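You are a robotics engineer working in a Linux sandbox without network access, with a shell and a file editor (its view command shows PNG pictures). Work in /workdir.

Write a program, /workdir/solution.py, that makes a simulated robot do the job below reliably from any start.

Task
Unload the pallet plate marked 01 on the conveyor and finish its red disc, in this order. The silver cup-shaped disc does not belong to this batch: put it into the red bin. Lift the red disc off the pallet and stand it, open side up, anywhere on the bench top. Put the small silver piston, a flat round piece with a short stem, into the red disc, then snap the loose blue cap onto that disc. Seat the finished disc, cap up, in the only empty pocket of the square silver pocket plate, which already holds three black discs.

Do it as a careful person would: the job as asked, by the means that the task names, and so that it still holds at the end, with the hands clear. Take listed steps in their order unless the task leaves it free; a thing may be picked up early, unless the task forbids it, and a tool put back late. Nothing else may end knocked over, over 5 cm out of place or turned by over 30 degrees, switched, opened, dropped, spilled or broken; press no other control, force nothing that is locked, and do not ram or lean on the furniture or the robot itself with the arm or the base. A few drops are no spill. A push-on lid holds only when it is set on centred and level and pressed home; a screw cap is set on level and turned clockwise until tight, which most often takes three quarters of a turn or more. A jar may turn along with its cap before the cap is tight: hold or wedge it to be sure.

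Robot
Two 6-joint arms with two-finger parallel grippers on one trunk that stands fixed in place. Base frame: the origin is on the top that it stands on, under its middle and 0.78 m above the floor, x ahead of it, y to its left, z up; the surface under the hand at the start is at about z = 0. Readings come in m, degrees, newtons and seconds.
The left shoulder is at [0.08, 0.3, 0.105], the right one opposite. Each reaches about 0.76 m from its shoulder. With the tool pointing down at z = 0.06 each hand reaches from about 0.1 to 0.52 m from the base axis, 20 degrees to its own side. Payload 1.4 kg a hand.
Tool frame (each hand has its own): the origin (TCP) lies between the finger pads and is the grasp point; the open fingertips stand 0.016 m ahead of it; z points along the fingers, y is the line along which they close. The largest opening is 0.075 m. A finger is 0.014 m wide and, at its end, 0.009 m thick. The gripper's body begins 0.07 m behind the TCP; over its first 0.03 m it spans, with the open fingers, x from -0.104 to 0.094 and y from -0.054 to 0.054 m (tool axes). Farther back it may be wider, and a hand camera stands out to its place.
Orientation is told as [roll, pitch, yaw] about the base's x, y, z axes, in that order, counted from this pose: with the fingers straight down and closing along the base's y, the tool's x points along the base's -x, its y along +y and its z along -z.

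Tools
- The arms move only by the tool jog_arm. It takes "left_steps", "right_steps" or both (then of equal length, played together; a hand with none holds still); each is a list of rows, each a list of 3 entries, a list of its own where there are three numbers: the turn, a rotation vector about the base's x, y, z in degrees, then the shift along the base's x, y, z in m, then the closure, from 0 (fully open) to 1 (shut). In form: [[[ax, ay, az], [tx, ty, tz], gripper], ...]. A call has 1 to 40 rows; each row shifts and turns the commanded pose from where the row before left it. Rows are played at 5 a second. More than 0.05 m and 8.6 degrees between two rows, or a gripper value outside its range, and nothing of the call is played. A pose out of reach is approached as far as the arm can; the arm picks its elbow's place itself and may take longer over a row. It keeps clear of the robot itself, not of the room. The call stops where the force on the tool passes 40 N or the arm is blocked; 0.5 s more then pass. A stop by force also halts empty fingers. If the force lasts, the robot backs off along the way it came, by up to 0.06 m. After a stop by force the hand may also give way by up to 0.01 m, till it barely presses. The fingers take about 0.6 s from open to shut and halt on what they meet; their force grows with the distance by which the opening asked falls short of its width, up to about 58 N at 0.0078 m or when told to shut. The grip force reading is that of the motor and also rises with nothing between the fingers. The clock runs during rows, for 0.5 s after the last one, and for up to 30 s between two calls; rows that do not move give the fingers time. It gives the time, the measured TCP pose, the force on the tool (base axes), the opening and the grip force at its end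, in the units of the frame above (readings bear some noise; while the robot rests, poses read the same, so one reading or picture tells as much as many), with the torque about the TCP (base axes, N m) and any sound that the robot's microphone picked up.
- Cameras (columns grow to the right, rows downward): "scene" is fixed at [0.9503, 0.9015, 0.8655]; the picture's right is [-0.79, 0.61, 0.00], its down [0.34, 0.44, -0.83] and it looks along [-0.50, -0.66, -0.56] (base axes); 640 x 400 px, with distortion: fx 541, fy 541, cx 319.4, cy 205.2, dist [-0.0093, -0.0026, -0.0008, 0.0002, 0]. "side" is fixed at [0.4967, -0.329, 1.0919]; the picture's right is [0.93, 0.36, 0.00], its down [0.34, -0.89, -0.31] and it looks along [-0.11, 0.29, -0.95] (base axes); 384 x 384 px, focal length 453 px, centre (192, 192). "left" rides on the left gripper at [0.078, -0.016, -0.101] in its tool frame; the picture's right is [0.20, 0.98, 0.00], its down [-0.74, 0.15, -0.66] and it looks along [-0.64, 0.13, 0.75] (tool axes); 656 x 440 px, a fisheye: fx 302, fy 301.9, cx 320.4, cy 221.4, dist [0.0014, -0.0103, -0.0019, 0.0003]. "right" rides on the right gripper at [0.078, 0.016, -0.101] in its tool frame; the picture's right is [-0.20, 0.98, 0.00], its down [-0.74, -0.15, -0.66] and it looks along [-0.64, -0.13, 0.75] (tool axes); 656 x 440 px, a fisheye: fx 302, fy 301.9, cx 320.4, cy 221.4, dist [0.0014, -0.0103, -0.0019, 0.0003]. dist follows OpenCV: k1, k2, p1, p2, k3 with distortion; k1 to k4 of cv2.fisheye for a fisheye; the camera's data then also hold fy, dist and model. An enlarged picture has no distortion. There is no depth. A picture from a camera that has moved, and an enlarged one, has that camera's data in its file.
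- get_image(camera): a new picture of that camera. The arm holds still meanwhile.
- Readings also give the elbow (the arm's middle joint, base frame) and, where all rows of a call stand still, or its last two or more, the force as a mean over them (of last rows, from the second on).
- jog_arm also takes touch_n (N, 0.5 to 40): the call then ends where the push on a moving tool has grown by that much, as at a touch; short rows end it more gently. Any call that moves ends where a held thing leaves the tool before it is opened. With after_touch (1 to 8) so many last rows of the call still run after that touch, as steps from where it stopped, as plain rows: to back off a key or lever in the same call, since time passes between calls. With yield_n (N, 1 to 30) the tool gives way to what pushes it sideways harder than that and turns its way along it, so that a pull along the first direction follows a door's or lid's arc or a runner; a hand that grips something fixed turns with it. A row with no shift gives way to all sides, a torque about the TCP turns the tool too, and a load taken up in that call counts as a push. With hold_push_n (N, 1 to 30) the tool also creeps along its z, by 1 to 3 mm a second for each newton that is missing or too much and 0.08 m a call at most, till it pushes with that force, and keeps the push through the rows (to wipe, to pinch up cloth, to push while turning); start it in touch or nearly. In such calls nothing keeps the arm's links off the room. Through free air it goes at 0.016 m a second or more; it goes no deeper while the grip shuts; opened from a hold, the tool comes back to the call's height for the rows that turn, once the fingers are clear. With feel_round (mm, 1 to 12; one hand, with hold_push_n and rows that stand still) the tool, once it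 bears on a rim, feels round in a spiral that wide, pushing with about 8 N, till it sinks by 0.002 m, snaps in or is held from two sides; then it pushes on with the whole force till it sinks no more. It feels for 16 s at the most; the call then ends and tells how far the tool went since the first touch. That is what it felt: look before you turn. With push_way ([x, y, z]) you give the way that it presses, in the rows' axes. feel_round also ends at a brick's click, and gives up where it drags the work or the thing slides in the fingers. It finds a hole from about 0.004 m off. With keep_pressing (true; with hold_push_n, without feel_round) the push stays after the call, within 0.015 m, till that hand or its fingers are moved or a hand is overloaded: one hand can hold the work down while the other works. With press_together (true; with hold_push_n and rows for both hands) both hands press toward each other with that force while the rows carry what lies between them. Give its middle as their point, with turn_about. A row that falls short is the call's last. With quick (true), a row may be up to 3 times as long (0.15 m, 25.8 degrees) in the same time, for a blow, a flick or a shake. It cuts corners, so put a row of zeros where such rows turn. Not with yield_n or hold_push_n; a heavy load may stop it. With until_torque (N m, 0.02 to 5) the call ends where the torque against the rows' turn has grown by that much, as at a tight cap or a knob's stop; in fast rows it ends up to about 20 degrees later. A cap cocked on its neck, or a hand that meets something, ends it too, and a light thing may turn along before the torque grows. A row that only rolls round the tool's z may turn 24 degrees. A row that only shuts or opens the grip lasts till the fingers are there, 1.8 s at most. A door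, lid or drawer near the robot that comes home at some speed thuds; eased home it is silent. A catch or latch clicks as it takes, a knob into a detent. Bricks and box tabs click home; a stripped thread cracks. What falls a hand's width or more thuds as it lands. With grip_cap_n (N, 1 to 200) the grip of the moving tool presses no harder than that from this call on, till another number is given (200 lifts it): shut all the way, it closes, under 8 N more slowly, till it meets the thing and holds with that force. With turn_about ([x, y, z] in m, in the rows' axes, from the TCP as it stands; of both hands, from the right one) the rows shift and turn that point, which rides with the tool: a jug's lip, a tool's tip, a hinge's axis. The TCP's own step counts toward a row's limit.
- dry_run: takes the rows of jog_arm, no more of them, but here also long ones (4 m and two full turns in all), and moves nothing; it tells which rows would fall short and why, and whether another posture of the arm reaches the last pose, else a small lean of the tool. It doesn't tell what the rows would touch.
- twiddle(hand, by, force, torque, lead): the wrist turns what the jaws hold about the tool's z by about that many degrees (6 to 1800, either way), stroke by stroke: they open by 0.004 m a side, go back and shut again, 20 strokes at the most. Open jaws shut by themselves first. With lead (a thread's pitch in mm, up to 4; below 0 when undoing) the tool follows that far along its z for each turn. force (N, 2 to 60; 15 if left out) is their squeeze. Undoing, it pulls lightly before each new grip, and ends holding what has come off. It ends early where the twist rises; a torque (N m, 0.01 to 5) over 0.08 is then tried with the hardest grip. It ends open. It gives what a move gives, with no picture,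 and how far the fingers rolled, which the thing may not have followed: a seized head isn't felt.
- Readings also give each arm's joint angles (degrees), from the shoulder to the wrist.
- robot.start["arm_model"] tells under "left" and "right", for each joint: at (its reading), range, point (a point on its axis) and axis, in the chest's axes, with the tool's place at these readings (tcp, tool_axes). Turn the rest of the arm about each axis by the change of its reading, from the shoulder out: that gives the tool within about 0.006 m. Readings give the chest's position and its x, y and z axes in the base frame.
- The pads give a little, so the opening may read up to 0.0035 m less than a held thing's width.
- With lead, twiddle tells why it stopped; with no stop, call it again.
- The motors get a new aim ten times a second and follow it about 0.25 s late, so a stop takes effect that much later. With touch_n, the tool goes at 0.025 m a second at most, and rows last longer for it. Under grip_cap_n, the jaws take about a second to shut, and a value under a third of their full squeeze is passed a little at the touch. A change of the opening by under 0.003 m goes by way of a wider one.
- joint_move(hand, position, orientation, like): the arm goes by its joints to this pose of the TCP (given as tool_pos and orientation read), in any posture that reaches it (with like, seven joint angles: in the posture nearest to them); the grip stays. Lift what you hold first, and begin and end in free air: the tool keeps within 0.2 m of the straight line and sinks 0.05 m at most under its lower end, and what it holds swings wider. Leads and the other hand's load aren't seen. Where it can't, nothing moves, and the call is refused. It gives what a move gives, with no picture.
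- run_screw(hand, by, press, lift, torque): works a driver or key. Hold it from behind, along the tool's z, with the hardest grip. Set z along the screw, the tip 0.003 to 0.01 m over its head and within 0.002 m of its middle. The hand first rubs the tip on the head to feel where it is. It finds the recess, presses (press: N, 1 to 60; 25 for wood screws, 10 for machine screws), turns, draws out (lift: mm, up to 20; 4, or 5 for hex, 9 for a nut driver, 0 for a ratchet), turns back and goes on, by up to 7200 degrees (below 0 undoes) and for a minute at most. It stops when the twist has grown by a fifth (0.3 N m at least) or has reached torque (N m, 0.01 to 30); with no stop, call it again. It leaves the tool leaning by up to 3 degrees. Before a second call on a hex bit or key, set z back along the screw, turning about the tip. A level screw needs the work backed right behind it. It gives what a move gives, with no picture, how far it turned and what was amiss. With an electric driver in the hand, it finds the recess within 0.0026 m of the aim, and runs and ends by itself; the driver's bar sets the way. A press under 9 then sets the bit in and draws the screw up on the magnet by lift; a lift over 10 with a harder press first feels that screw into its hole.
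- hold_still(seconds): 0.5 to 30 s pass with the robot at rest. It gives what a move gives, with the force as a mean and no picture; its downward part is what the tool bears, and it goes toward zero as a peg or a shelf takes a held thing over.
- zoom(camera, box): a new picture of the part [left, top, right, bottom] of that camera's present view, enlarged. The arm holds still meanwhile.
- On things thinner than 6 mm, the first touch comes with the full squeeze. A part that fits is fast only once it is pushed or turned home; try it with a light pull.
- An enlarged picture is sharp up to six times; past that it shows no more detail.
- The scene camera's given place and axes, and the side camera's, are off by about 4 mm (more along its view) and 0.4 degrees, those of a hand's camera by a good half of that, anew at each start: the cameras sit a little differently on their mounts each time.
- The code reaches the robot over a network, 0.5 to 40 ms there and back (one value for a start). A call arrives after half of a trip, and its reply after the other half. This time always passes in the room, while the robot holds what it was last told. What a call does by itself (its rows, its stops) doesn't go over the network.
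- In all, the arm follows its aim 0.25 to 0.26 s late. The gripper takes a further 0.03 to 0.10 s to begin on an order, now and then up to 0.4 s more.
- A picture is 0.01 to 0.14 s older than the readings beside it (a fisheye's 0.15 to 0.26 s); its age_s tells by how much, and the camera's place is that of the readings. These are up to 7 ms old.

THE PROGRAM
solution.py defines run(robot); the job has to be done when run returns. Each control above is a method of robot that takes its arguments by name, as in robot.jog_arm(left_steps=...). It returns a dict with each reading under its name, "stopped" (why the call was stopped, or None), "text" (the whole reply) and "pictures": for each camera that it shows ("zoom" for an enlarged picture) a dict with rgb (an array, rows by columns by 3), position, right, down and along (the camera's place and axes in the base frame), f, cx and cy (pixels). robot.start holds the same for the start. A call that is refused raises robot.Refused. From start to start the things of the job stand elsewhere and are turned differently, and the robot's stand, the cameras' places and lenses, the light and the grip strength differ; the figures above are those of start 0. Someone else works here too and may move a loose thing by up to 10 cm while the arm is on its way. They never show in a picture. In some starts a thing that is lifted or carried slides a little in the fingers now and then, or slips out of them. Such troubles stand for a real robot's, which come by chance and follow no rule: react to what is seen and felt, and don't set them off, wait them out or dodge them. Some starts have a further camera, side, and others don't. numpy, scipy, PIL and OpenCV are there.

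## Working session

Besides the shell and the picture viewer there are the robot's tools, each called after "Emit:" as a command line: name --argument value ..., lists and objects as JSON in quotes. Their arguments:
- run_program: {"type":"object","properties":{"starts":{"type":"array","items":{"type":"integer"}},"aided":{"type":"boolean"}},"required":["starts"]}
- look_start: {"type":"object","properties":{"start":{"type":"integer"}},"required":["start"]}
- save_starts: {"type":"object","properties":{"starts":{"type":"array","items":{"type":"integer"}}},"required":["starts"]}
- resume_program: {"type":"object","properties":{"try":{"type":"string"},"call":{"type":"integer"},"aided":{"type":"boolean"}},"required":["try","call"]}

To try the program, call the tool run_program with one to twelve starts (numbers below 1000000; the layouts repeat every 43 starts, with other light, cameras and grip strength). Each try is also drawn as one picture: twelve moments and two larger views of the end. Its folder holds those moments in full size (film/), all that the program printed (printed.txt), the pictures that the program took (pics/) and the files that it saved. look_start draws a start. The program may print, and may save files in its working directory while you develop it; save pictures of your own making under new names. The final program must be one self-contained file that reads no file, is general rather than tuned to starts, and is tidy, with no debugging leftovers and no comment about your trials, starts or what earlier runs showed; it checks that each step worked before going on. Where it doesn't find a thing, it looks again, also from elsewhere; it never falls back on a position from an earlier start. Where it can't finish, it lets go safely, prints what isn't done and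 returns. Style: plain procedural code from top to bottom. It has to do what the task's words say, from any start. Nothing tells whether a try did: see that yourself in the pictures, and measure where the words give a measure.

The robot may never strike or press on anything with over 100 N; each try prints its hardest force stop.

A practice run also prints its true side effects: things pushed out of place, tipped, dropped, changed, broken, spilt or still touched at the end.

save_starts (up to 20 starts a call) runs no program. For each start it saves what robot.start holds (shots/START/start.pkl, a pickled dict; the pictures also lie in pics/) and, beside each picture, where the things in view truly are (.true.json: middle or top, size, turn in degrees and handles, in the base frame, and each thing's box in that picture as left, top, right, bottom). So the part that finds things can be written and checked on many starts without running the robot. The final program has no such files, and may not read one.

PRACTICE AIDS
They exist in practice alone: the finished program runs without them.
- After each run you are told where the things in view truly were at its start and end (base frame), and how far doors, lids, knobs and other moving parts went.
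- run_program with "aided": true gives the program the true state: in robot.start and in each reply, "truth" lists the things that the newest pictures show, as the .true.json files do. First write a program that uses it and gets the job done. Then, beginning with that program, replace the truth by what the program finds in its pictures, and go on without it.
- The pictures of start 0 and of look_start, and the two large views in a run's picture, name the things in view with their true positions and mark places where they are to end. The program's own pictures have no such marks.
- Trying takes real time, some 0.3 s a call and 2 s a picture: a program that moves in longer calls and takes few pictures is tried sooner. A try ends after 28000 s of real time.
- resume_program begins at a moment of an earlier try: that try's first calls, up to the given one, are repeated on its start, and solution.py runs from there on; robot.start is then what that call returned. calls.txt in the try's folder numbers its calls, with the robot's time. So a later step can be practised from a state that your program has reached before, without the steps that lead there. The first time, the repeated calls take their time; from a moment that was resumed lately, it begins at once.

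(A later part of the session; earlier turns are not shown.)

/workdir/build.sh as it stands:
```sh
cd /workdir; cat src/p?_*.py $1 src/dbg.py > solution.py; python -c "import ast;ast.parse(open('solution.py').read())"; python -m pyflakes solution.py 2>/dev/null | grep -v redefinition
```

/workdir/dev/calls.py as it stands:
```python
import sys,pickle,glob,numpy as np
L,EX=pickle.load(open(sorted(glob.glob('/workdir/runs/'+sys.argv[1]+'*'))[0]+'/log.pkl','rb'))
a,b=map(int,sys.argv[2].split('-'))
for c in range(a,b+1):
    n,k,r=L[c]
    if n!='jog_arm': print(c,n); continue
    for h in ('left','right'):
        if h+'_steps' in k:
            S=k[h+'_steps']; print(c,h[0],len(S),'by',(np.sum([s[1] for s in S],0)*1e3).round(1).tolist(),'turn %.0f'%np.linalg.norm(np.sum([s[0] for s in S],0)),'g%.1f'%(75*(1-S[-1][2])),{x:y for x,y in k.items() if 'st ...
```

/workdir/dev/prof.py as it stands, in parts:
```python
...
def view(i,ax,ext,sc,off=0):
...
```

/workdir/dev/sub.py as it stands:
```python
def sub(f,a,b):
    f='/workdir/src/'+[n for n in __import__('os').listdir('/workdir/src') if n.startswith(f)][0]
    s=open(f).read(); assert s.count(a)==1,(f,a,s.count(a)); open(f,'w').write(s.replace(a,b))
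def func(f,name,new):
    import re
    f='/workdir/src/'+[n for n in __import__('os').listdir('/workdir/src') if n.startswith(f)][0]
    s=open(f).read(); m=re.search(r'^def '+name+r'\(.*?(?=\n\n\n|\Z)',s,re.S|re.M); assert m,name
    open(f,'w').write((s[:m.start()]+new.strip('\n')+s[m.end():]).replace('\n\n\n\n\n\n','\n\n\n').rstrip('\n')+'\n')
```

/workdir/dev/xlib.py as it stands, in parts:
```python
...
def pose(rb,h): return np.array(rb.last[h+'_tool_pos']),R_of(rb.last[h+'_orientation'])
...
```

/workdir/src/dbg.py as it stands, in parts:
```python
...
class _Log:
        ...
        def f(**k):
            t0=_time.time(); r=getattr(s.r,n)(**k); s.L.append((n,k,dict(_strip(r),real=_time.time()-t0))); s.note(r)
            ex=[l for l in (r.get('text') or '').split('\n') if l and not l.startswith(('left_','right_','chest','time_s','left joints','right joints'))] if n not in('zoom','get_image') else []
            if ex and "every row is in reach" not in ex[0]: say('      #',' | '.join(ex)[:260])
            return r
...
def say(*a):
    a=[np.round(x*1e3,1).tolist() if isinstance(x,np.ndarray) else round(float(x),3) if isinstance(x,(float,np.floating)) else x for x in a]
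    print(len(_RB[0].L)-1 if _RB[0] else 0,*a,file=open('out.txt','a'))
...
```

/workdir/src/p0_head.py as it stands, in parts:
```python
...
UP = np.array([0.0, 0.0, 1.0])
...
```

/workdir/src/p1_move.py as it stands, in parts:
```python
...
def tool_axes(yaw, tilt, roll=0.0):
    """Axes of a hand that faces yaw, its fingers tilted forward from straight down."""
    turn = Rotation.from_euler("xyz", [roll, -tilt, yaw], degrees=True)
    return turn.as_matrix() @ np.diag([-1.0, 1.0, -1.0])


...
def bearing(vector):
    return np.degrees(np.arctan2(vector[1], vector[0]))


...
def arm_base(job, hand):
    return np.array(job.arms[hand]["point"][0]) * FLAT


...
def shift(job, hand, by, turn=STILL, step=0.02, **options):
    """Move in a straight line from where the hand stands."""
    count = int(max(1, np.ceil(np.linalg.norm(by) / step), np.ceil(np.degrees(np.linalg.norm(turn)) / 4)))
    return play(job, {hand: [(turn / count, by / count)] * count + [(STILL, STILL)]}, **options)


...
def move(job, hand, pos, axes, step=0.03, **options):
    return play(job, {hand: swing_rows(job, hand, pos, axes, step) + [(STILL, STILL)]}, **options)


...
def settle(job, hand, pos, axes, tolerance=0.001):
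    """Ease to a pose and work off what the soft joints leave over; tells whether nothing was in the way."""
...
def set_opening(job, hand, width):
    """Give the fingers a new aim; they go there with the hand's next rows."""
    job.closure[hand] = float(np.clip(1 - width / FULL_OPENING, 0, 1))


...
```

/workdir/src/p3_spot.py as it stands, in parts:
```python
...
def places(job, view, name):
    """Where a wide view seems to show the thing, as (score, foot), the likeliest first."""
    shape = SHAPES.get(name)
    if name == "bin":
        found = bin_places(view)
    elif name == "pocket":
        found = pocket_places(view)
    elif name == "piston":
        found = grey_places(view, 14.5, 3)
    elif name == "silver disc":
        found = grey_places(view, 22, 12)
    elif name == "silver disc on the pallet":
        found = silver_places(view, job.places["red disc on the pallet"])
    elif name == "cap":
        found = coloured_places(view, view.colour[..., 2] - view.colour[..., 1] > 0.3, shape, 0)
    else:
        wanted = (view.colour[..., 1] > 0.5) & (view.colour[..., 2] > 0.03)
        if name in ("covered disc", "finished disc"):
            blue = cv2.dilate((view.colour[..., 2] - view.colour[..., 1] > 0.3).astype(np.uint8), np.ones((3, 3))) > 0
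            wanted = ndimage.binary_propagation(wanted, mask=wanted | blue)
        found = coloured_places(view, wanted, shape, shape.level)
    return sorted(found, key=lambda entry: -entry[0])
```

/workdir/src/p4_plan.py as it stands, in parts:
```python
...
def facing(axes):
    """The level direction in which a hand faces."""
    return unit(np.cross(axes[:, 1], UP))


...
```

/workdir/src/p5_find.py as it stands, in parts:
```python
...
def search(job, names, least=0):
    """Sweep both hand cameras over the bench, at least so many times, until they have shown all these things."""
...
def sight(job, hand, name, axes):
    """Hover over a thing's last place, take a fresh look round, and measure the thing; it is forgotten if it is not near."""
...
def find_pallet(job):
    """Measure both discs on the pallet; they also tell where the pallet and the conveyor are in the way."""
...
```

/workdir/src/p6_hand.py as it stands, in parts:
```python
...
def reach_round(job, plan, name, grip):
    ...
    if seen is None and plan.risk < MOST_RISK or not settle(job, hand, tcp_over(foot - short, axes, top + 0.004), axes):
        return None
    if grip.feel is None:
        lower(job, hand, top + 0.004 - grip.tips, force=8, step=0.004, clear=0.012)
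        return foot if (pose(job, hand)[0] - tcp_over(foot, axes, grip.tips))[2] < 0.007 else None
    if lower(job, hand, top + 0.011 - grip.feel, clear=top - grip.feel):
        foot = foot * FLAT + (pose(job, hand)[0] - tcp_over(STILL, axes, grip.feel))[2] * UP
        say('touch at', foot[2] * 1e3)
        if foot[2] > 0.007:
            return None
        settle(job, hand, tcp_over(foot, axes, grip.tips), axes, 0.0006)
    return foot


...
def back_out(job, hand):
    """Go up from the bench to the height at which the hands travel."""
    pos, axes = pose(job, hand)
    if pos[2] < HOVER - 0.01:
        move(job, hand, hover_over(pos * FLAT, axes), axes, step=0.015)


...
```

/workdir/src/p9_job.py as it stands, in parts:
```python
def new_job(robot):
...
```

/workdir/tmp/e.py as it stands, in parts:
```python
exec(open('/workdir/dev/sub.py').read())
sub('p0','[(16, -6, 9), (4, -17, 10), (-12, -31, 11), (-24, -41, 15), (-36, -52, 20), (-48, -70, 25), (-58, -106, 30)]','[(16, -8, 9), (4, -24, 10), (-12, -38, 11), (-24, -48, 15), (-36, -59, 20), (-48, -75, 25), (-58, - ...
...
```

```bash
cd /workdir && for s in 50 51 52; do echo "--- $s"; grep -n -B12 "BUMP piston" runs/041_start$s/out.txt | cut -d- -f2- | cut -c1-170; done; echo; grep -B14 "BUMP piston" runs/041_start132/out.txt | cut -c1-170 | head -64
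```

```text
--- 50
66    fit r held red disc 0.686 [239.6, -52.9, 82.4] ax [-2.4, -1.7] d [2.6, 3.9, 1.8] err [5, 1, 2] 0
68       # stopped in row 18 (right hand): the force on the tool changed by as much as was asked; the commanded pose now lies on the row's line, as far along as the tool 
68 set down [278.0, -1.9, -1.8]
71    fit r red disc 1.0 [277.6, -1.2, 1.0] ax [0.3, 0.4] d [1.6, 2.8, 1.0] err [5, 4, 1] 0
71      -> [276.9, -2.2, 0.2] offset [0.0, -0.3, 0.0, 0.2, -1.8, -0.6, 0.9]
72 ===== insert_piston
75 plan left 15 [0, 0] 0.144 0.069 
77 confirm left piston [398.6, 229.9, -0.5] [(0.88, [401.0, 227.0, 0.0])]
78    fit l piston 0.864 [400.0, 227.5, -1.3] ax [2.0, -2.3] d [-0.8, 0.9, -1.3] err [4, 7, -1] 0
78      -> [399.5, 227.4, -0.3] offset [0.0, 0.2, 0.0, -1.1, 1.6, 1.7, -1.5]
80 plan left 15 [0, 0] 0.144 0.069 
83    fit l piston 0.0 [397.2, 235.8, 10.1] ax [0.0, 0.0] d [-2.3, 8.4, 10.3] err [49, 32, 10] 0
73:83 BUMP piston
--- 51
67 plan right 15 [0] 0.11 0.11 
69 confirm right red disc [309.8, -183.8, 0.1] [(0.92, [324.0, -191.0, 2.0])]
70    fit r red disc 0.992 [324.7, -189.9, 0.9] ax [0.1, 0.5] d [0.5, 0.6, -1.4] err [5, -10, 1] 0
70      -> [324.6, -188.5, 0.3] offset [0.0, -0.3, 0.0, 0.6, -1.8, 2.0, -1.2]
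71 plan right 20 [-60] 0.331 0.301 
71 ===== insert_piston
73 plan right 35 [-30, 30] 0.5 0.205 
75 confirm right piston [411.0, 157.2, 1.5] [(0.74, [438.0, 154.0, 0.0])]
76    fit r piston 0.75 [430.5, 152.5, 5.4] ax [0.4, -0.8] d [-7.2, -1.2, 5.4] err [11, -7, 5] 0
76      -> [430.4, 153.4, 0.6] offset [0.0, 0.5, 0.0, 0.1, -1.8, 1.8, -1.3]
78 plan right 35 [-30, 30] 0.476 0.207 
81    fit r piston 0.0 [436.4, 152.8, 9.9] ax [0.0, 0.0] d [6.1, -0.6, 9.3] err [11, -64, 10] 0
74:81 BUMP piston
--- 52
62    fit l held red disc 0.951 [329.7, 311.2, 78.2] ax [-0.1, 0.1] d [-0.6, -0.3, -0.2] err [10, 3, 1] 1
64       # stopped in row 17 (left hand): the force on the tool changed by as much as was asked; the commanded pose now lies on the row's line, as far along as the tool g
64 set down [355.5, 312.7, 0.4]
67    fit l red disc 0.992 [354.6, 313.2, 1.1] ax [0.3, -0.6] d [2.6, 1.2, 1.1] err [10, 3, 1] 0
67      -> [353.8, 312.4, 0.2] offset [0.0, 0.0, 0.0, -0.1, -1.9, 1.1, 2.2]
68 ===== insert_piston
70 plan left 10 [0, 0] 0.143 0.054 
72 confirm left piston [263.3, 402.8, -0.5] [(0.67, [265.0, 394.0, 0.0])]
73    fit l piston 0.886 [261.7, 394.1, 1.9] ax [3.9, -0.5] d [-3.0, -0.1, 1.9] err [6, 2, 2] 0
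73      -> [262.3, 394.3, 0.8] offset [0.0, 0.1, 0.0, 0.1, -2.3, 1.0, 2.2]
75 plan left 15 [45, 0] 0.265 0.207 
78    fit l piston 0.0 [271.1, 395.6, -9.5] ax [0.0, 0.0] d [8.8, 1.3, -10.3] err [-66, -48, -10] 0
67:78 BUMP piston

84 plan left 5 [-90, 0] 5.246 5.111 
85 plan left -25 [-90] 1.572 1.332 
87 confirm left piston [421.3, 202.0, 0.0] []
88    fit l piston 0.851 [418.9, 200.6, -4.0] ax [3.3, -0.1] d [-2.3, -1.4, -4.0] err [5, 0, -4] 0
88      -> [419.7, 202.9, -1.2] offset [0.0, -0.7, 0.0, -0.2, -0.8, 1.0, 0.6]
89 plan left -25 [-90] 2.455 2.215 
92    fit l piston 0.848 [421.2, 203.6, -3.1] ax [0.0, 0.1] d [1.5, 0.7, -1.9] err [7, 3, -3] 0
92      -> [421.9, 204.2, -1.1] offset [0.0, -0.9, 0.0, -0.3, -0.7, 1.3, 0.8]
97    fit l piston 0.787 [422.0, 201.6, -0.6] ax [-0.7, 1.3] d [0.1, -2.6, 0.5] err [8, 1, -1] 0
97      -> [421.9, 201.8, -0.2] offset [0.0, -0.9, 0.0, -0.3, -0.6, 1.3, 0.8]
99       # stopped in row 10 (left hand): the force on the tool changed by as much as was asked; the commanded pose now lies on the row's line, as far along as the tool g
100       # stopped in row 10 (left hand): the force on the tool changed by as much as was asked; the commanded pose now lies on the row's line, as far along as the tool 
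101       # stopped in row 7 (left hand): the force on the tool changed by as much as was asked; the commanded pose now lies on the row's line, as far along as the tool g
101 touch at 7.066
101 BUMP piston
--
111    fit l piston 0.83 [422.5, 204.2, 4.6] ax [0.4, -0.4] d [-6.4, 3.2, 4.6] err [9, 2, 5] 0
111      -> [418.0, 206.7, 1.4] offset [0.0, -1.1, 0.0, 0.0, -0.4, 1.0, 1.1]
114 plan left 5 [-30, 0] 5.568 5.434 
116 confirm left piston [418.0, 206.7, 1.4] [(0.57, [419.0, 203.0, 0.0])]
117    fit l piston 0.667 [416.8, 206.8, 6.4] ax [0.1, -2.8] d [-2.3, 3.3, 6.4] err [3, 5, 6] 0
117      -> [416.2, 209.9, 1.5] offset [0.0, -0.6, 0.0, 0.6, -0.8, 1.7, 1.4]
119 plan left 35 [60, 0] 7.357 7.163 
120 plan left -20 [-75] 3.946 3.736 
122 confirm left piston [416.2, 209.9, 1.5] []
123    fit l piston 0.667 [416.8, 209.1, -2.1] ax [0.3, -0.7] d [0.6, -0.9, -3.7] err [3, 7, -2] 0
123      -> [416.6, 210.2, -0.8] offset [0.0, -0.8, 0.0, 0.6, -0.6, 1.9, 1.5]
124 plan left -20 [-105] 5.18 4.97 
127    fit l piston 0.509 [418.9, 208.9, -6.0] ax [-2.2, -0.2] d [2.3, -1.3, -5.2] err [5, 7, -6] 0
130       # stopped in row 3 (left hand): the force on the tool changed by as much as was asked; the commanded pose now lies on the row's line, as far along as the tool g
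130 BUMP piston
--
151 confirm left piston [418.6, 210.1, -0.1] [(0.5, [416.0, 210.0, 0.0])]
152    fit l piston 0.597 [416.7, 208.5, -1.5] ax [0.3, -0.3] d [0.7, -1.2, -1.5] err [3, 6, -2] 0
153    fit l piston 0.597 [416.7, 208.3, -2.4] ax [0.5, -0.2] d [-1.9, -1.8, -2.3] err [3, 6, -2] 0
155 confirm left piston None [(0.62, [421.0, 211.0, 0.0]), (0.53, [525.0, 8.0, 0.0]), (0.52, [565.0, 203.0, 0.0])]
156    fit l piston 0.875 [418.9, 212.5, 0.6] ax [0.8, -1.1] d [-1.7, 1.4, 0.6] err [5, 11, 1] 0
156      -> [418.8, 212.0, 0.2] offset [0.0, -0.9, 0.0, 0.7, -0.8, 1.7, 1.7]
158 plan left -5 [-45] 6.088 5.968 
160 confirm left piston [418.8, 212.0, 0.2] [(0.55, [417.0, 208.0, 0.0])]
161    fit l piston 0.667 [416.8, 210.2, -0.4] ax [-0.4, -2.7] d [-0.3, 1.8, -0.4] err [3, 8, 0] 0
161      -> [416.8, 209.8, -0.1] offset [0.0, -0.9, 0.0, 0.6, -0.8, 1.6, 1.6]
162 plan left -25 [-105] 6.656 6.416 
165    fit l piston 0.689 [419.3, 207.6, -6.9] ax [-0.5, 0.0] d [2.5, -2.2, -6.8] err [5, 6, -7] 0
165      -> [423.3, 208.7, -2.2] offset [0.0, -1.3, 0.0, 0.4, -1.0, 2.4, 2.2]
168       # stopped in row 3 (left hand): the force on the tool changed by as much as was asked; the commanded pose now lies on the row's line, as far along as the tool g
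168 BUMP piston
--
175      -> [418.1, 213.2, 0.8] offset [0.0, -1.3, 0.0, 0.8, -0.6, 2.7, 2.5]
177 plan left 35 [30, 0] 7.427 7.232 
178 plan left -5 [-45] 6.226 6.106 
180 confirm left piston [418.1, 213.2, 0.8] [(0.56, [415.0, 210.0, 0.0])]
181    fit l piston 0.681 [414.5, 213.3, 5.4] ax [1.0, -2.0] d [-0.5, 3.5, 5.4] err [1, 11, 5] 0
181      -> [418.0, 211.7, 1.6] offset [0.0, -0.8, 0.0, 0.9, -1.4, 2.6, 2.7]
183 plan right 50 [15] 6.892 6.682 
185 confirm right piston [418.0, 211.7, 1.6] [(0.62, [406.0, 210.0, 0.0]), (0.41, [467.0, 216.0, 0.0])]
186    fit r piston 0.83 [404.3, 205.1, 1.8] ax [-0.1, -0.3] d [-2.1, -4.6, 1.8] err [-10, 3, 2] 0
186      -> [404.6, 205.0, 0.2] offset [0.0, 0.4, 0.0, 0.4, 2.4, 0.6, -2.1]
187 plan right 45 [0] 5.333 5.153 
190    fit r piston 0.841 [406.2, 203.3, 0.8] ax [0.4, 0.1] d [1.6, -1.7, 0.6] err [-8, 1, 1] 0
190      -> [406.1, 203.4, 0.1] offset [0.0, 0.5, 0.0, 0.4, 2.4, 0.6, -2.1]
193       # stopped in row 4 (right hand): the force on the tool changed by as much as was asked; the commanded pose now lies on the row's line, as far along as the tool 
193 BUMP piston
--
```

```bash
cd /workdir && for s in 89 46 3; do grep -B7 -A1 -m1 "touch at" runs/041_start$s/out.txt | cut -c1-150; echo; done; python dev/calls.py 041_start132 93-102;  python dev/calls.py 041_start89 103-113
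```

```text
98      -> [420.4, 202.4, -0.7] offset [0.0, -0.4, 0.0, -0.3, -1.1, 0.8, 0.4]
99 plan left -25 [-90] 2.519 2.279 
102    fit l piston 0.88 [422.0, 202.3, -6.0] ax [-0.2, 0.4] d [1.6, -0.1, -5.3] err [8, 1, -6] 0
102      -> [423.6, 203.5, -2.1] offset [0.0, -0.8, 0.0, -0.4, -0.9, 1.2, 0.7]
107    fit l piston 0.688 [422.6, 203.1, 5.8] ax [-1.2, -0.0] d [-1.0, -0.4, 8.0] err [9, 2, 6] 0
107      -> [421.4, 202.0, 1.4] offset [0.0, -0.2, 0.0, -0.4, -1.0, 0.7, 0.6]
110       # stopped in row 19 (left hand): the force on the tool changed by as much as was asked; the commanded pose now lies on the row's line, as fa
110 touch at 1.917
116 gripped piston 0.006 [-6.4, 0.0, 25.5]

89      -> [417.1, 199.9, -0.1] offset [0.0, -0.1, 0.0, -0.0, -1.4, 0.2, 0.2]
90 plan left -25 [-90] 2.294 2.054 
93    fit l piston 0.827 [418.7, 200.5, -7.6] ax [1.6, 0.6] d [1.6, 0.7, -7.5] err [5, 0, -8] 0
93      -> [420.9, 202.1, -2.7] offset [0.0, -0.7, 0.0, -0.1, -1.3, 0.8, 0.6]
99    fit l piston 0.633 [420.4, 202.2, 5.1] ax [-0.1, 0.3] d [-0.5, 0.2, 7.8] err [6, 1, 5] 0
99      -> [419.4, 201.4, 1.3] offset [0.0, -0.1, 0.0, -0.2, -1.4, 0.4, 0.6]
103       # stopped in row 22 (left hand): the force on the tool changed by as much as was asked; the commanded pose now lies on the row's line, as fa
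103 touch at -0.172
107 gripped piston 0.006 [-6.4, -0.0, 24.6]

120    fit l piston 0.741 [417.6, 203.6, 0.9] ax [3.7, 0.5] d [0.5, 2.0, 0.7] err [4, 3, 1] 0
120      -> [418.1, 203.4, 0.4] offset [0.0, -0.5, 0.0, 0.4, -1.6, 0.7, 0.2]
123    fit l piston 0.741 [419.1, 201.5, -2.6] ax [-0.0, 0.0] d [1.1, -1.9, -3.0] err [5, 0, -3] 0
123      -> [419.7, 201.9, -0.8] offset [0.0, -0.7, 0.0, 0.4, -1.6, 0.9, 0.2]
127       # stopped in row 17 (left hand): the force on the tool changed by as much as was asked; the commanded pose now lies on the row's line, as fa
128       # stopped in row 9 (left hand): the force on the tool changed by as much as was asked; the commanded pose now lies on the row's line, as far
129       # stopped in row 10 (left hand): the force on the tool changed by as much as was asked; the commanded pose now lies on the row's line, as fa
129 touch at 2.177
135 gripped piston 0.006 [-6.8, 0.0, 25.2]

93 l 2 by [0.7, -6.0, -7.3] turn 0 g17.0 {'touch_n': 14} [417.0, 201.1, 74.9] [-2.1, 24.4, -106.9] F [1.6, -0.5, 0.7] w17.2 0.1 
94 l 2 by [-0.7, -1.1, -1.0] turn 0 g17.0 {'touch_n': 14} [416.8, 198.8, 73.4] [-2.4, 24.3, -107.0] F [3.2, -2.2, 0.1] w17.2 0.0 
95 l 2 by [-0.5, 0.4, -0.0] turn 0 g17.0 {'touch_n': 14} [416.9, 199.1, 73.8] [-2.3, 24.4, -106.7] F [-3.1, 1.4, -0.7] w17.2 0.1 
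96 l 5 by [-1.5, 0.6, -35.4] turn 0 g17.0 {'touch_n': 14} [414.7, 199.8, 40.0] [-2.7, 24.3, -106.9] F [1.2, 0.4, 2.4] w17.2 0.0 
97 zoom
98 l 3 by [0.5, -2.5, -11.0] turn 0 g17.0 {'touch_n': 14} [415.1, 198.0, 28.5] [-3.2, 24.2, -106.9] F [-1.1, 1.4, 1.0] w17.2 0.0 
99 l 22 by [-0.4, 0.2, -21.0] turn 0 g17.0 {'touch_n': 6} [415.9, 198.7, 22.5] [-3.2, 24.5, -106.8] F [-1.7, 0.5, -0.9] w17.2 0.0 stopped in row 10 
100 l 17 by [-1.2, -0.5, -15.0] turn 0 g17.0 {'touch_n': 8} [416.0, 198.6, 22.2] [-2.8, 25.1, -106.8] F [-3.3, 1.5, 0.6] w17.2 0.1 stopped in row 10 
101 l 16 by [-1.3, -0.4, -14.7] turn 1 g17.0 {'touch_n': 10} [416.0, 199.0, 22.2] [-2.6, 24.7, -106.9] F [2.5, -2.6, 0.6] w17.2 0.1 stopped in row 7 (
102 l 6 by [0.5, -0.3, 30.0] turn 0 g17.0 {} [416.3, 197.2, 50.5] [-2.9, 24.1, -106.8] F [0.0, -0.3, -1.7] w17.2 0.1 
103 l 3 by [1.2, -6.4, -10.8] turn 1 g17.0 {'touch_n': 14} [417.8, 201.0, 74.7] [-2.8, 24.7, -106.9] F [2.7, -1.7, 0.0] w17.1 0.0 
104 l 2 by [-0.8, -1.1, -1.3] turn 0 g17.0 {'touch_n': 14} [417.7, 200.3, 73.9] [-2.8, 24.7, -107.0] F [0.5, -0.4, 0.7] w17.1 0.0 
105 l 2 by [-0.7, -0.6, -0.7] turn 0 g17.0 {'touch_n': 14} [416.4, 199.6, 72.9] [-2.9, 24.7, -107.2] F [2.1, -0.5, 1.1] w17.1 0.0 
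106 l 5 by [-0.5, 0.1, -35.0] turn 1 g17.0 {'touch_n': 14} [416.6, 199.2, 38.8] [-2.8, 24.3, -106.8] F [-0.4, -0.4, 0.8] w17.1 0.1 
107 zoom
108 l 2 by [-2.1, 0.0, -3.0] turn 1 g17.0 {'touch_n': 14} [413.8, 198.8, 33.5] [-2.6, 24.4, -106.4] F [2.6, -1.3, 0.5] w17.1 0.1 
109 l 2 by [0.4, 0.3, 1.5] turn 0 g17.0 {'touch_n': 14} [414.6, 199.1, 34.1] [-2.5, 24.3, -106.3] F [3.6, -2.3, -1.0] w17.1 0.1 
110 l 22 by [-0.2, 0.1, -21.0] turn 0 g17.0 {'touch_n': 6} [414.2, 200.1, 22.3] [-2.2, 25.3, -106.5] F [1.1, -1.4, 1.3] w17.1 0.1 stopped in row 19 
111 l 2 by [0.2, -0.8, 1.5] turn 1 g17.0 {'touch_n': 14} [414.8, 198.4, 22.7] [-2.2, 24.6, -106.5] F [-0.1, -0.4, -0.4] w17.1 0.1 
112 l 2 by [-0.3, 0.6, 0.7] turn 0 g17.0 {'touch_n': 14} [413.9, 199.2, 23.0] [-2.3, 24.6, -106.5] F [1.3, -1.3, -1.3] w17.1 0.0 
113 l 2 by [0.3, 0.1, 0.5] turn 0 g17.0 {'touch_n': 14} [414.0, 198.9, 23.3] [-2.1, 24.6, -106.4] F [0.0, -0.8, -0.5] w17.1 0.0 
```

```bash
cd /workdir && sed -n '/===== seat_disc/,$p' runs/041_start3/out.txt | cut -c1-170 | grep -v "^[0-9]* *->\|empty\|confirm" | head -70
```

```text
315 ===== seat_disc
316 plan right 55 [-30] 1.432 1.192 
319    fit r pocket 1.0 [537.3, -33.1, 8.7] ax [0.5, -0.1] d [2.4, -1.1, 0.7] err [-7, -6, 1] None
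321 plan left 55 [30] 1.711 1.471 
324    fit l pocket 0.284 [516.3, -16.1, 17.5] ax [0.8, -1.2] d [-15.4, -5.0, 9.5] err [-28, 11, 9] None
325    fit l pocket 0.421 [588.1, -55.0, 6.5] ax [0.8, 0.5] d [12.8, -3.2, -1.5] err [44, -28, -1] None
326    fit l pocket 1.0 [547.4, -22.5, 7.3] ax [1.3, -0.4] d [9.5, 10.7, -1.1] err [3, 5, -1] None
327 plan left 55 [30] 3.261 3.021 
330 plan right 45 [0, -30] 2.405 0.06 
333    fit r finished disc 1.0 [186.0, -23.7, 1.4] ax [0.3, 0.4] d [4.4, 8.9, -6.3] err [-4, 1, 1] 0
335 plan right 45 [0, -30] 2.405 0.061 
336 plan right 15 [0] 0.061 0.061 
339    fit r finished disc 0.971 [183.6, -24.8, -1.1] ax [0.2, 0.5] d [1.4, 2.6, -7.9] err [-6, 0, -1] 0
340 plan right 15 [0] 0.061 0.061 
343    fit r finished disc 0.986 [183.4, -24.9, -0.3] ax [0.2, 0.4] d [-0.5, -1.0, 0.1] err [-7, 0, 0] 0
349 gripped finished disc 0.039 [5.7, -0.0, 30.1]
352 spot [296.0, 4.0, 0.0]
355 spot [296.0, 4.0, 0.0]
357    fit r held finished disc 1.0 [296.3, 3.6, 76.9] ax [0.2, 0.1] d [0.2, 0.3, 1.6] err [-7, 0, 0] 0
359       # stopped in row 17 (right hand): the force on the tool changed by as much as was asked; the commanded pose now lies on the row's line, as far along as the tool
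359 set down [293.6, 3.6, 0.4]
362    fit r finished disc 0.986 [294.7, 4.3, 0.8] ax [0.1, 0.2] d [-1.3, 0.3, 0.8] err [-6, 0, 1] 0
365 plan right 45 [30, -30] 2.511 0.167 
368    fit r finished disc 0.993 [297.2, 4.1, 0.9] ax [-0.5, 0.2] d [2.2, 10.3, -6.6] err [-4, 0, 1] 0
370 plan right 45 [0, -30] 2.443 0.099 
373    fit r finished disc 1.0 [294.8, 3.4, 0.9] ax [0.1, -0.2] d [-1.1, -0.3, 0.6] err [-6, -1, 1] 0
376 gripped finished disc 0.039 [14.0, -0.0, 30.1]
379 plan right 45 [-30] 2.344 2.164 
382    fit r pocket 0.947 [537.1, -31.8, 8.9] ax [0.0, -0.3] d [-1.1, 0.1, 0.9] err [-7, -5, 1] None
384    fit r held finished disc 0.867 [526.7, -34.0, 41.6] ax [-12.3, 0.7] d [-2.0, -0.0, 0.9] err [-4, -6, 6] 11
384    fit r pocket 0.958 [538.1, -33.7, 9.4] ax [0.2, -0.1] d [0.3, -1.7, 1.0] err [-6, -7, 1] None
384 line up [-13.2, -0.2, 33.2] lean 12.327
386    fit r held finished disc 0.894 [532.7, -34.9, 47.3] ax [-12.5, 0.0] d [-0.6, 0.1, -0.0] err [-5, -6, 6] 12
386    fit r pocket 0.947 [537.3, -32.7, 9.0] ax [0.4, -0.3] d [-2.0, 1.1, -0.0] err [-7, -6, 1] None
386 line up [-5.9, -2.2, 39.0] lean 12.634
387       # stopped in row 3 (right hand): the force on the tool changed by as much as was asked; the commanded pose now lies on the row's line, as far along as the tool 
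388       # stopped in row 2 (right hand): the force on the tool changed by as much as was asked; the commanded pose now lies on the row's line, as far along as the tool 
389       # stopped in row 5 (right hand): the force on the tool changed by as much as was asked; the commanded pose now lies on the row's line, as far along as the tool 
390       # stopped in row 8 (right hand): the force on the tool changed by as much as was asked; the commanded pose now lies on the row's line, as far along as the tool 
391       # stopped in row 13 (right hand): the force on the tool changed by as much as was asked; the commanded pose now lies on the row's line, as far along as the tool
394 in pocket [-11.0, -3.7, 21.0] 1.0
396 spot [304.0, 24.0, 0.0]
399 spot [304.0, 24.0, 0.0]
401    fit r held finished disc 0.991 [282.6, -5.5, 74.7] ax [-0.2, -0.4] d [0.8, 0.9, -0.4] err [-5, -1, 1] 0
403       # stopped in row 20 (right hand): the force on the tool changed by as much as was asked; the commanded pose now lies on the row's line, as far along as the tool
403 set down [306.8, 28.0, 1.5]
406    fit r finished disc 1.0 [307.8, 28.5, 1.2] ax [0.1, -0.1] d [3.8, 4.5, 1.2] err [-7, -1, 1] 0
407 ===== seat_disc
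409 plan left 50 [15] 3.05 2.84 
412    fit l pocket 1.0 [547.2, -22.2, 7.4] ax [1.0, -0.5] d [3.0, 0.5, -0.6] err [3, 5, -1] None
413 plan left 55 [15] 4.269 4.029 
415 plan left 40 [0, 15] 4.396 0.074 
418    fit l finished disc 0.993 [318.6, 31.4, -1.2] ax [1.2, -0.5] d [4.6, -3.0, -4.6] err [4, 2, -1] 0
420 plan left 40 [0, 15] 4.397 0.075 
421 plan left 15 [0] 0.075 0.075 
424    fit l finished disc 0.964 [321.3, 30.2, 0.3] ax [0.9, -0.1] d [1.9, -0.8, -6.4] err [6, 1, 0] 0
425 plan left 15 [0] 0.075 0.075 
428    fit l finished disc 0.978 [322.2, 30.5, -0.2] ax [0.6, -0.1] d [-1.3, 0.6, -0.3] err [7, 1, 0] 0
431 gripped finished disc 0.039 [5.4, 0.0, 29.0]
434 spot [220.0, 52.0, 0.0]
437 spot [232.0, 12.0, 0.0]
439    fit l held finished disc 1.0 [230.9, 11.2, 78.4] ax [0.0, 0.3] d [-0.6, 0.7, 0.6] err [8, -1, 1] 0
441       # stopped in row 16 (left hand): the force on the tool changed by as much as was asked; the commanded pose now lies on the row's line, as far along as the tool 
441 set down [232.7, 11.0, 1.2]
444    fit l finished disc 0.971 [232.5, 9.5, 1.6] ax [0.2, 0.1] d [0.5, -2.5, 1.6] err [9, -1, 2] 0
448 plan right 40 [0, -15] 4.2 0.071 
451    fit r finished disc 0.993 [219.0, 10.0, -0.7] ax [0.3, 0.4] d [3.5, 7.1, -6.5] err [-5, 0, -1] 0
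453 plan right 40 [0, -15] 4.199 0.07 
456    fit r finished disc 1.0 [217.8, 10.1, 0.2] ax [0.2, 0.0] d [-1.8, -0.9, 0.2] err [-6, 0, 0] 0
459 gripped finished disc 0.039 [13.6, -0.0, 26.1]
```

```bash
cd /workdir && python dev/calls.py 041_start3 383-394 | cut -c1-190; sed -n '/^459 gripped/,$p' runs/041_start3/out.txt | cut -c1-170 | grep -v "^[0-9]* *->\|empty\|confirm" | awk '$1<470 || $1>530'; python dev/calls.py 041_start3 465-468| cut -c1-190; python dev/calls.py 041_start3 542-552| cut -c1-190;  python dev/calls.py 041_start46 245-254| cut -c1-190
```

```text
383 r 5 by [14.4, -12.5, -33.3] turn 12 g0.0 {'touch_n': 14} [516.7, -23.4, 79.1] [5.9, -57.5, -5.2] F [2.0, 1.7, -0.3] w38.7 24.2 
384 zoom
385 r 2 by [5.6, -0.3, 3.2] turn 1 g0.0 {'touch_n': 14} [523.2, -25.0, 84.7] [7.3, -57.8, -6.4] F [-1.8, -0.4, -0.7] w38.7 23.8 
386 zoom
387 r 4 by [11.1, 2.3, -24.0] turn 1 g0.0 {'touch_n': 14} [528.7, -24.9, 81.6] [6.9, -58.7, -7.0] F [0.3, 3.9, 2.4] w38.7 23.8 stopped in row 3 (
388 r 4 by [2.1, 2.4, -21.0] turn 2 g0.0 {'touch_n': 14} [528.9, -25.1, 81.8] [6.7, -58.6, -7.4] F [-0.6, 1.1, 2.4] w38.7 24.3 stopped in row 2 (
389 r 13 by [0.1, 0.1, -11.1] turn 0 g0.0 {'touch_n': 6} [529.3, -25.0, 82.3] [7.0, -59.0, -7.6] F [-1.0, 1.0, 0.5] w38.7 24.2 stopped in row 5 (
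390 r 13 by [-0.3, -0.0, -11.6] turn 0 g0.0 {'touch_n': 8} [530.0, -24.8, 82.1] [7.3, -59.3, -7.9] F [-2.9, 1.0, -0.1] w38.7 23.7 stopped in row 8 (
391 r 13 by [-1.0, -0.2, -11.4] turn 1 g0.0 {'touch_n': 10} [530.3, -24.8, 81.6] [6.9, -59.6, -8.1] F [-2.7, 0.3, 0.9] w38.7 24.0 stopped in row 13 
392 r 9 by [-7.0, 0.0, 0.5] turn 0 g0.0 {} [522.9, -24.6, 79.0] [6.4, -59.3, -7.2] F [3.3, 2.3, -0.6] w38.7 23.8 
393 r 12 by [0.5, -0.0, -10.0] turn 0 g0.0 {'touch_n': 9} [522.2, -25.6, 69.8] [6.0, -59.0, -6.9] F [-0.8, -0.4, 0.6] w38.7 23.6 
394 r 5 by [-4.0, 0.0, 0.0] turn 0 g0.0 {} [518.0, -25.3, 66.0] [5.5, -58.6, -6.4] F [3.0, 2.7, -1.3] w38.7 23.6 
459 gripped finished disc 0.039 [13.6, -0.0, 26.1]
462 plan right 40 [-15] 4.129 3.979 
466    fit r pocket 1.0 [540.8, -32.7, 4.9] ax [-0.3, -0.2] d [-5.8, -10.6, -2.8] err [-3, -6, -3] None
467       # stops so far: 1, the hardest at 49 N | stopped in row 2 (right hand): the force on the tool passed its limit at 49 N (the readings are from after the stop); t
467 BUMP pocket
468       # stops so far: 1, the hardest at 49 N
469 spot [276.0, -4.0, 0.0]
531       # stops so far: 1, the hardest at 49 N
532    fit l finished disc 0.833 [208.8, 62.9, 0.4] ax [-0.4, 0.3] d [-0.7, 1.0, 0.4] err [9, 0, 0] 0
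533       # stops so far: 1, the hardest at 49 N
534       # stops so far: 1, the hardest at 49 N
535       # stops so far: 1, the hardest at 49 N
535 gripped finished disc 0.039 [11.2, -0.0, 28.2]
536       # stops so far: 1, the hardest at 49 N
537       # stops so far: 1, the hardest at 49 N
538 plan left 45 [15] 5.396 5.216 
539       # stops so far: 1, the hardest at 49 N
541    fit l pocket 0.958 [552.3, -21.8, 10.9] ax [-0.5, -0.3] d [-2.5, 1.7, 2.9] err [8, 5, 3] None
542       # stops so far: 1, the hardest at 49 N
543       # stops so far: 1, the hardest at 49 N
544    fit l held finished disc 0.971 [543.7, -19.8, 44.1] ax [-12.3, 3.6] d [-2.1, 0.2, -0.6] err [10, 3, 7] 12
544    fit l pocket 0.905 [551.3, -22.7, 10.5] ax [0.1, -0.3] d [-3.4, -0.5, 1.1] err [7, 4, 3] None
544 line up [-9.9, 3.8, 33.2] lean 12.843
545       # stops so far: 1, the hardest at 49 N
546       # stops so far: 1, the hardest at 49 N
547       # stops so far: 1, the hardest at 49 N | stopped in row 8 (left hand): the force on the tool changed by as much as was asked; the commanded pose now lies on the
548       # stops so far: 1, the hardest at 49 N | stopped in row 8 (left hand): the force on the tool changed by as much as was asked; the commanded pose now lies on the
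549       # stops so far: 1, the hardest at 49 N | stopped in row 12 (left hand): the force on the tool changed by as much as was asked; the commanded pose now lies on th
550       # stops so far: 1, the hardest at 49 N
551       # stops so far: 1, the hardest at 49 N
552       # stops so far: 1, the hardest at 49 N
552 in pocket [-4.2, -0.3, 4.4] 4.5
553       # stops so far: 1, the hardest at 49 N
554       # stops so far: 1, the hardest at 49 N
555    fit l seated disc 0.756 [550.0, -23.0, 11.4] ax [-1.0, -0.1] d [-3.4, 0.1, 1.5] err [7, 3, 3] 0
555    seated -0.03 0.747 0.798 1.042
556       # stops so far: 1, the hardest at 49 N
556    TRUE [('disc', [0.567, -0.342, 0.016], 0), ('disc', [0.543, -0.026, 0.021], 0), ('piston', [0.543, -0.026, 0.021], 0), ('cap', [0.543, -0.026, 0.033], 0), ('cap', 
557       # stops so far: 1, the hardest at 49 N
557 real 1572.989 cpu 217.076
465 get_image
466 zoom
467 r 5 by [22.7, 2.5, -31.3] turn 15 g0.0 {'touch_n': 14} [499.4, -35.9, 101.6] [0.3, -40.2, 12.5] F [-4.3, -3.0, -1.0] w38.6 23.4 stopped in row 2 (
468 r 4 by [-33.0, -7.2, 12.4] turn 0 g0.0 {} [469.8, -39.1, 113.8] [1.2, -40.9, 12.6] F [4.2, 2.5, -0.1] w38.6 23.0 
542 l 6 by [22.6, -6.9, -37.2] turn 12 g0.0 {'touch_n': 14} [523.5, -15.5, 65.3] [0.3, -54.0, -19.6] F [0.0, -0.1, -0.6] w39.1 24.1 
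543 l 2 by [1.8, -0.7, 0.7] turn 0 g0.0 {'touch_n': 14} [524.6, -16.2, 64.5] [0.6, -54.3, -19.6] F [-2.0, 2.9, 0.5] w39.1 23.8 
544 zoom
545 l 4 by [14.4, -5.1, -18.2] turn 0 g0.0 {'touch_n': 14} [540.7, -20.4, 48.4] [0.4, -54.3, -19.0] F [-3.3, 2.7, -1.0] w39.1 23.4 
546 l 2 by [-1.1, -0.6, -1.4] turn 0 g0.0 {'touch_n': 14} [539.8, -21.0, 46.3] [0.5, -54.0, -19.3] F [-3.6, 2.0, 0.6] w39.1 23.1 
547 l 13 by [0.0, -0.0, -11.0] turn 0 g0.0 {'touch_n': 6} [541.2, -22.5, 45.4] [0.1, -54.7, -19.0] F [-1.7, 0.9, 1.2] w39.1 23.3 stopped in row 8 (
548 l 12 by [-1.4, 1.5, -10.1] turn 1 g0.0 {'touch_n': 8} [540.8, -23.3, 45.1] [0.2, -54.6, -19.1] F [-5.4, 4.2, -0.1] w39.1 23.7 stopped in row 8 (
549 l 12 by [-1.0, 2.3, -9.8] turn 1 g0.0 {'touch_n': 10} [542.3, -23.6, 45.0] [-0.4, -55.1, -18.5] F [-2.4, 0.8, 1.8] w39.1 24.1 stopped in row 12 
550 l 12 by [-10.0, 3.2, 0.5] turn 0 g0.0 {} [531.1, -19.3, 40.4] [0.0, -54.4, -19.2] F [4.0, -2.8, -0.6] w39.1 23.9 
551 l 12 by [0.5, -0.2, -10.0] turn 0 g0.0 {'touch_n': 9} [531.5, -19.3, 34.3] [-0.2, -54.7, -19.0] F [-2.0, 1.3, 1.9] w39.1 23.7 
552 l 5 by [-3.8, 1.2, 0.0] turn 0 g0.0 {} [530.2, -20.0, 35.1] [-0.6, -55.6, -18.7] F [4.7, -3.3, 0.1] w39.1 24.1 
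245 zoom
246 l 7 by [39.6, 3.9, -36.9] turn 12 g0.0 {'touch_n': 14} [517.7, -23.5, 70.1] [1.2, -54.5, -7.2] F [0.7, -0.5, 0.9] w38.5 23.8 
247 zoom
248 l 2 by [5.3, 2.5, -0.0] turn 0 g0.0 {'touch_n': 14} [523.5, -19.8, 68.2] [1.4, -54.6, -6.8] F [-3.5, 3.7, 0.1] w38.5 23.4 
249 zoom
250 l 4 by [11.1, -2.8, -19.0] turn 0 g0.0 {'touch_n': 14} [534.4, -22.3, 49.7] [1.5, -54.7, -6.7] F [-4.6, 3.2, -0.2] w38.5 23.1 
251 l 13 by [0.1, -0.1, -11.0] turn 0 g0.0 {'touch_n': 6} [535.8, -23.3, 43.9] [0.8, -55.2, -6.1] F [0.1, -0.1, 0.1] w38.5 23.9 stopped in row 11 
252 l 12 by [-10.5, 0.9, 0.5] turn 0 g0.0 {} [526.5, -23.8, 42.4] [0.9, -55.1, -6.7] F [3.6, -3.3, -0.5] w38.5 23.2 
253 l 12 by [0.5, -0.0, -10.0] turn 0 g0.0 {'touch_n': 9} [526.5, -24.4, 37.8] [0.3, -55.7, -6.2] F [1.2, 0.1, 1.7] w38.5 23.7 
254 l 5 by [-4.0, 0.3, 0.0] turn 0 g0.0 {} [526.4, -24.9, 37.2] [-0.1, -56.2, -5.7] F [4.9, -2.3, 0.3] w38.5 23.2 
```

```bash
cd /workdir && python - <<'E'
exec(open('/workdir/dev/sub.py').read())
sub('p5','''    if name == "pocket":
        # Its soft rim tells its distance poorly, so its known height counts too: the more, the steeper the view.
''','''    if flat:
        # A soft rim tells its distance poorly, so its known height counts too: the more, the steeper the view.
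''')
sub('p6','if foot[2] > 0.007:','if foot[2] > 0.009:')
E
cat > dev/x14.py <<'E'

def run(robot):
    job = new_job(robot)
    search(job, ["red disc on the pallet", "pocket"], least=2)
    find_pallet(job)
    for hand, tw in (("right", -30), ("left", 30)):
        yaw = bearing(job.places["pocket"] - arm_base(job, hand)) + tw
        set_opening(job, hand, 0.039)
        sight(job, hand, "red disc on the pallet", None)
        sight(job, hand, "pocket", tool_axes(yaw, 45))
        P = job.places["pocket"]; axes = tool_axes(yaw, 57); ahead = facing(axes); off = axes @ np.array([.014, 0, .030])
        say('pallet rel', job.pallet.origin - P, job.places["red disc on the pallet"] - P)
        def rel(): 
            p, a = pose(job, hand); d = p + a @ np.array([.014, 0, .030]) - P
            return np.array([d @ ahead, d @ np.cross(UP, ahead), d[2]])
        for h in (0.05, 0.04, 0.03, 0.02, 0.012):
            ok = settle(job, hand, P - 0.015 * ahead + h * UP - off, axes)
            r = move(job, hand, P + 0.015 * ahead + h * UP - off, axes, step=0.002, touch_n=6)
            say('FWD', hand, h * 1e3, ok, bool(r['stopped']), rel(), job.readings[hand + '_joint angles'])
            if h == 0.04:
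                p = robot.get_image(camera='scene')['pictures']['scene']
                q = np.array([0.535, -0.027, 0.11]) - p['position']
                u = p['cx'] + p['f'] * (q @ p['right']) / (q @ p['along']); v = p['cy'] + p['f'] * (q @ p['down']) / (q @ p['along'])
                robot.zoom(camera='scene', box=[int(u - 55), int(v - 45), int(u + 55), int(v + 45)])
                robot.get_image(camera=hand)
            settle(job, hand, P - 0.015 * ahead + h * UP - off, axes)
        for x in (-0.006, -0.002, 0.002):
            settle(job, hand, P - 0.015 * ahead + 0.05 * UP - off, axes)
            ok = settle(job, hand, P + x * ahead + 0.05 * UP - off, axes)
            r = move(job, hand, P + x * ahead + 0.012 * UP - off, axes, step=0.002, touch_n=6)
            say('DOWN', hand, x * 1e3, ok, bool(r['stopped']), rel())
            shift(job, hand, -0.012 * ahead)
        back_out(job, hand)
E
sh build.sh dev/x14.py; true
```

```text
(no output)
```

Emit:
run_program --starts '[3]' --aided true

```text
start 3: the program ran to its end; ended at 178 s after 142 calls; force stops 0; side effects: none; picture: runs/042_start3/film.png
truly, at the start (base frame, m): disc middle [0.564, -0.165, 0.161], turned 0.0 degrees; rejects bin middle [0.567, -0.34, 0.025], turned 0.0 degrees; disc middle [0.564, -0.039, 0.161], turned 0.0 degrees; work bench top [0.225, 0.25, 0.0], turned 0.0 degrees; piston middle [0.414, 0.201, 0.008], turned 81.0 degrees; silver plate second pocket top [0.544, -0.027, 0.008], turned 0.0 degrees; conveyor start button middle [0.432, 0.288, 0.06], slid to -0.0 (shut 0.0, open 0.004); belt speed dial middle [0.441, 0.335, 0.064], turned to 0.0 degrees (shut -45.0, open 45.0); conveyor stop button middle [0.432, 0.249, 0.06],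 slid to -0.0 (shut 0.0, open 0.004); emergency stop middle [0.49, 0.249, 0.081], slid to 0.0 (shut 0.0, open 0.008); destination switch middle [0.443, 0.403, 0.064], turned to -45.0 degrees (shut -45.0, open 45.0); cap middle [0.447, -0.22, 0.004], turned 0.0 degrees; main switch middle [0.496, 0.403, 0.064], turned to 90.0 degrees (shut 0.0, open 90.0); disc tray middle [0.265, 0.4, 0.008], turned 0.0 degrees; pallet gate middle [0.471, 0.5, 0.135], slid to 0.0 (shut 0.0, open 0.024); disc middle [0.544, -0.093, 0.019], turned 0.0 degrees
truly, at the end (base frame, m): disc middle [0.564, -0.164, 0.161], turned -2.0 degrees; rejects bin middle [0.567, -0.34, 0.025], turned 0.0 degrees; disc middle [0.567, -0.038, 0.161], turned -1.0 degrees; work bench top [0.225, 0.25, 0.0], turned 0.0 degrees; piston middle [0.414, 0.201, 0.008], turned 81.0 degrees; silver plate second pocket top [0.544, -0.027, 0.008], turned 0.0 degrees; disc middle [0.544, -0.093, 0.019], turned 0.0 degrees; pocket plate middle [0.577, -0.06, 0.008], turned 0.0 degrees; pallet plate middle [0.596, -0.102, 0.13], turned -2.0 degrees; cap middle [0.61, -0.027, 0.031], turned 0.0 degrees; disc middle [0.61, -0.027, 0.019], turned 0.0 degrees; disc middle [0.61, -0.093, 0.019], turned 0.0 degrees; cap middle [0.447, -0.22, 0.004], turned 0.0 degrees; conveyor stop button middle [0.432, 0.249, 0.06], slid to -0.0 (shut 0.0, open 0.004); emergency stop middle [0.49, 0.249, 0.081], slid to 0.0 (shut 0.0, open 0.008); conveyor start button middle [0.432, 0.288, 0.06], slid to -0.0 (shut 0.0, open 0.004)
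truly, parts that move: conveyor start button slides from 0 (shut) to 4 (open) mm: -0 at the start, -0 to -0 on the way, -0 at the end; belt speed dial turns from -45 (shut) to 45 (open) degrees: 0 at the start, 0 to 0 on the way, 0 at the end; conveyor stop button slides from 0 (shut) to 4 (open) mm: -0 at the start, -0 to -0 on the way, -0 at the end; emergency stop slides from 0 (shut) to 8 (open) mm: 0 at the start, 0 to 0 on the way, 0 at the end; destination switch turns from -45 (shut) to 45 (open) degrees: -45 at the start, -45 to -45 on the way, -45 at the end; main switch turns from 0 (shut) to 90 (open) degrees: 90 at the start, 90 to 90 on the way, 90 at the end; pallet gate slides from 0 (shut) to 24 (open) mm: 0 at the start, 0 to 0 on the way, 0 at the end; measure button slides from 0 (shut) to 4 (open) mm: -0 at the start, -0 to -0 on the way, -0 at the end
```

```bash
cd /workdir && grep "FWD\|DOWN\|pallet rel\|fit . pocket\|fit . red" runs/042_start3/out.txt | cut -c1-200; python - <<'E'
import cv2,glob,numpy as np,json
fs=sorted(glob.glob('runs/042_start3/pics/*.png'))
idx=[i for i,f in enumerate(fs) if f.endswith('_scene.png') and i>4]
ims=[cv2.imread(fs[j]) for i in idx for j in (i+1,i+2)]
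ims=[cv2.resize(i,(int(i.shape[1]*440/i.shape[0]),440)) for i in ims]
cv2.imwrite('tmp/a.png',np.vstack([np.hstack(ims[:2]),np.hstack(ims[2:4])]))
E
```

```text
3    fit l pocket 0.484 [530.5, -24.3, -3.7] ax [1.3, -0.4] d [24.1, -17.6, -11.7] err [-13, 3, -12] None
4    fit l pocket 0.537 [685.7, 457.1, -38.8] ax [0.7, 0.2] d [83.4, 41.0, -46.8] err [142, 484, -47] None
6    fit r pocket 0.316 [489.3, -152.8, 47.0] ax [3.9, 2.3] d [-49.9, -31.9, 39.0] err [-55, -126, 39] None
7    fit r pocket 0.358 [692.7, -27.2, -26.0] ax [0.1, -0.0] d [59.3, 39.2, -34.0] err [149, 0, -34] None
10    fit l red disc on the pallet 0.875 [558.4, -50.5, 139.2] ax [1.2, 0.8] d [-11.0, 10.0, 2.9] err [-6, -11, -10] 0
11    fit l pocket 0.947 [534.3, -31.7, 11.7] ax [0.9, -0.2] d [4.4, -5.5, 3.7] err [-10, -5, 4] None
17    fit r red disc on the pallet 0.977 [568.8, -28.5, 162.6] ax [-1.4, -2.9] d [7.3, 5.0, -3.8] err [5, 11, 14] 0
22    fit r red disc on the pallet 0.989 [564.2, -41.7, 148.8] ax [0.0, -0.5] d [5.5, 3.3, -2.3] err [0, -3, 0] 0
25    fit r pocket 1.0 [538.2, -29.4, 10.1] ax [-0.2, -0.6] d [-1.1, -0.2, 2.1] err [-6, -2, 2] None
25 pallet rel [21.2, -75.6, -9.0] [24.3, -13.4, 139.8]
29 FWD right 50.0 True True [-11.8, -0.4, 50.0] [39.2, 25.7, 0.0, 96.1, 5.9, 121.2, 25.3]
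33 FWD right 40.0 True True [-12.7, 0.1, 39.8] [39.3, 26.4, 0.0, 97.3, 4.2, 121.2, 25.5]
40 FWD right 30.0 True True [-2.9, 1.6, 30.0] [38.7, 28.9, 0.0, 96.2, 2.4, 121.1, 25.3]
50 FWD right 20.0 True True [-1.3, 1.5, 18.8] [38.3, 30.1, 0.0, 96.7, 1.1, 120.2, 25.0]
57 FWD right 12.0 True True [0.7, 0.4, 12.7] [38.1, 30.6, 0.0, 97.7, -1.2, 120.3, 25.1]
64 DOWN right -6.0 True False [-6.9, -0.7, 12.4]
71 DOWN right -2.0 True True [-0.5, -2.6, 32.5]
78 DOWN right 2.0 True True [3.4, -1.0, 39.6]
84    fit l red disc on the pallet 0.966 [570.7, -37.6, 151.8] ax [0.1, -0.1] d [-2.9, 2.9, 2.2] err [4, 0, 3] 0
87    fit l pocket 0.989 [546.0, -29.4, 10.2] ax [1.0, -0.1] d [-2.5, 0.8, 2.2] err [2, -2, 2] None
87 pallet rel [13.3, -75.8, -9.1] [24.3, -10.9, 140.3]
91 FWD left 50.0 True True [-12.3, 0.8, 51.6] [42.8, 33.4, 0.0, 84.9, 12.4, 121.5, 23.3]
96 FWD left 40.0 True True [-14.2, -0.3, 39.2] [43.0, 34.1, 0.0, 86.7, 10.2, 121.6, 23.6]
105 FWD left 30.0 True True [-14.2, 0.2, 30.0] [43.0, 34.7, 0.0, 88.0, 8.3, 121.6, 23.5]
111 FWD left 20.0 True True [6.7, -1.3, 18.2] [41.5, 38.9, 0.0, 84.0, 7.2, 120.1, 22.6]
117 FWD left 12.0 True True [14.1, -0.2, 14.9] [41.1, 40.3, 0.0, 82.7, 6.6, 120.6, 22.6]
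126 DOWN left -6.0 True True [-7.3, -0.5, 26.0]
134 DOWN left -2.0 True False [-4.0, 1.1, 11.4]
140 DOWN left 2.0 True False [1.0, 1.0, 9.0]
```

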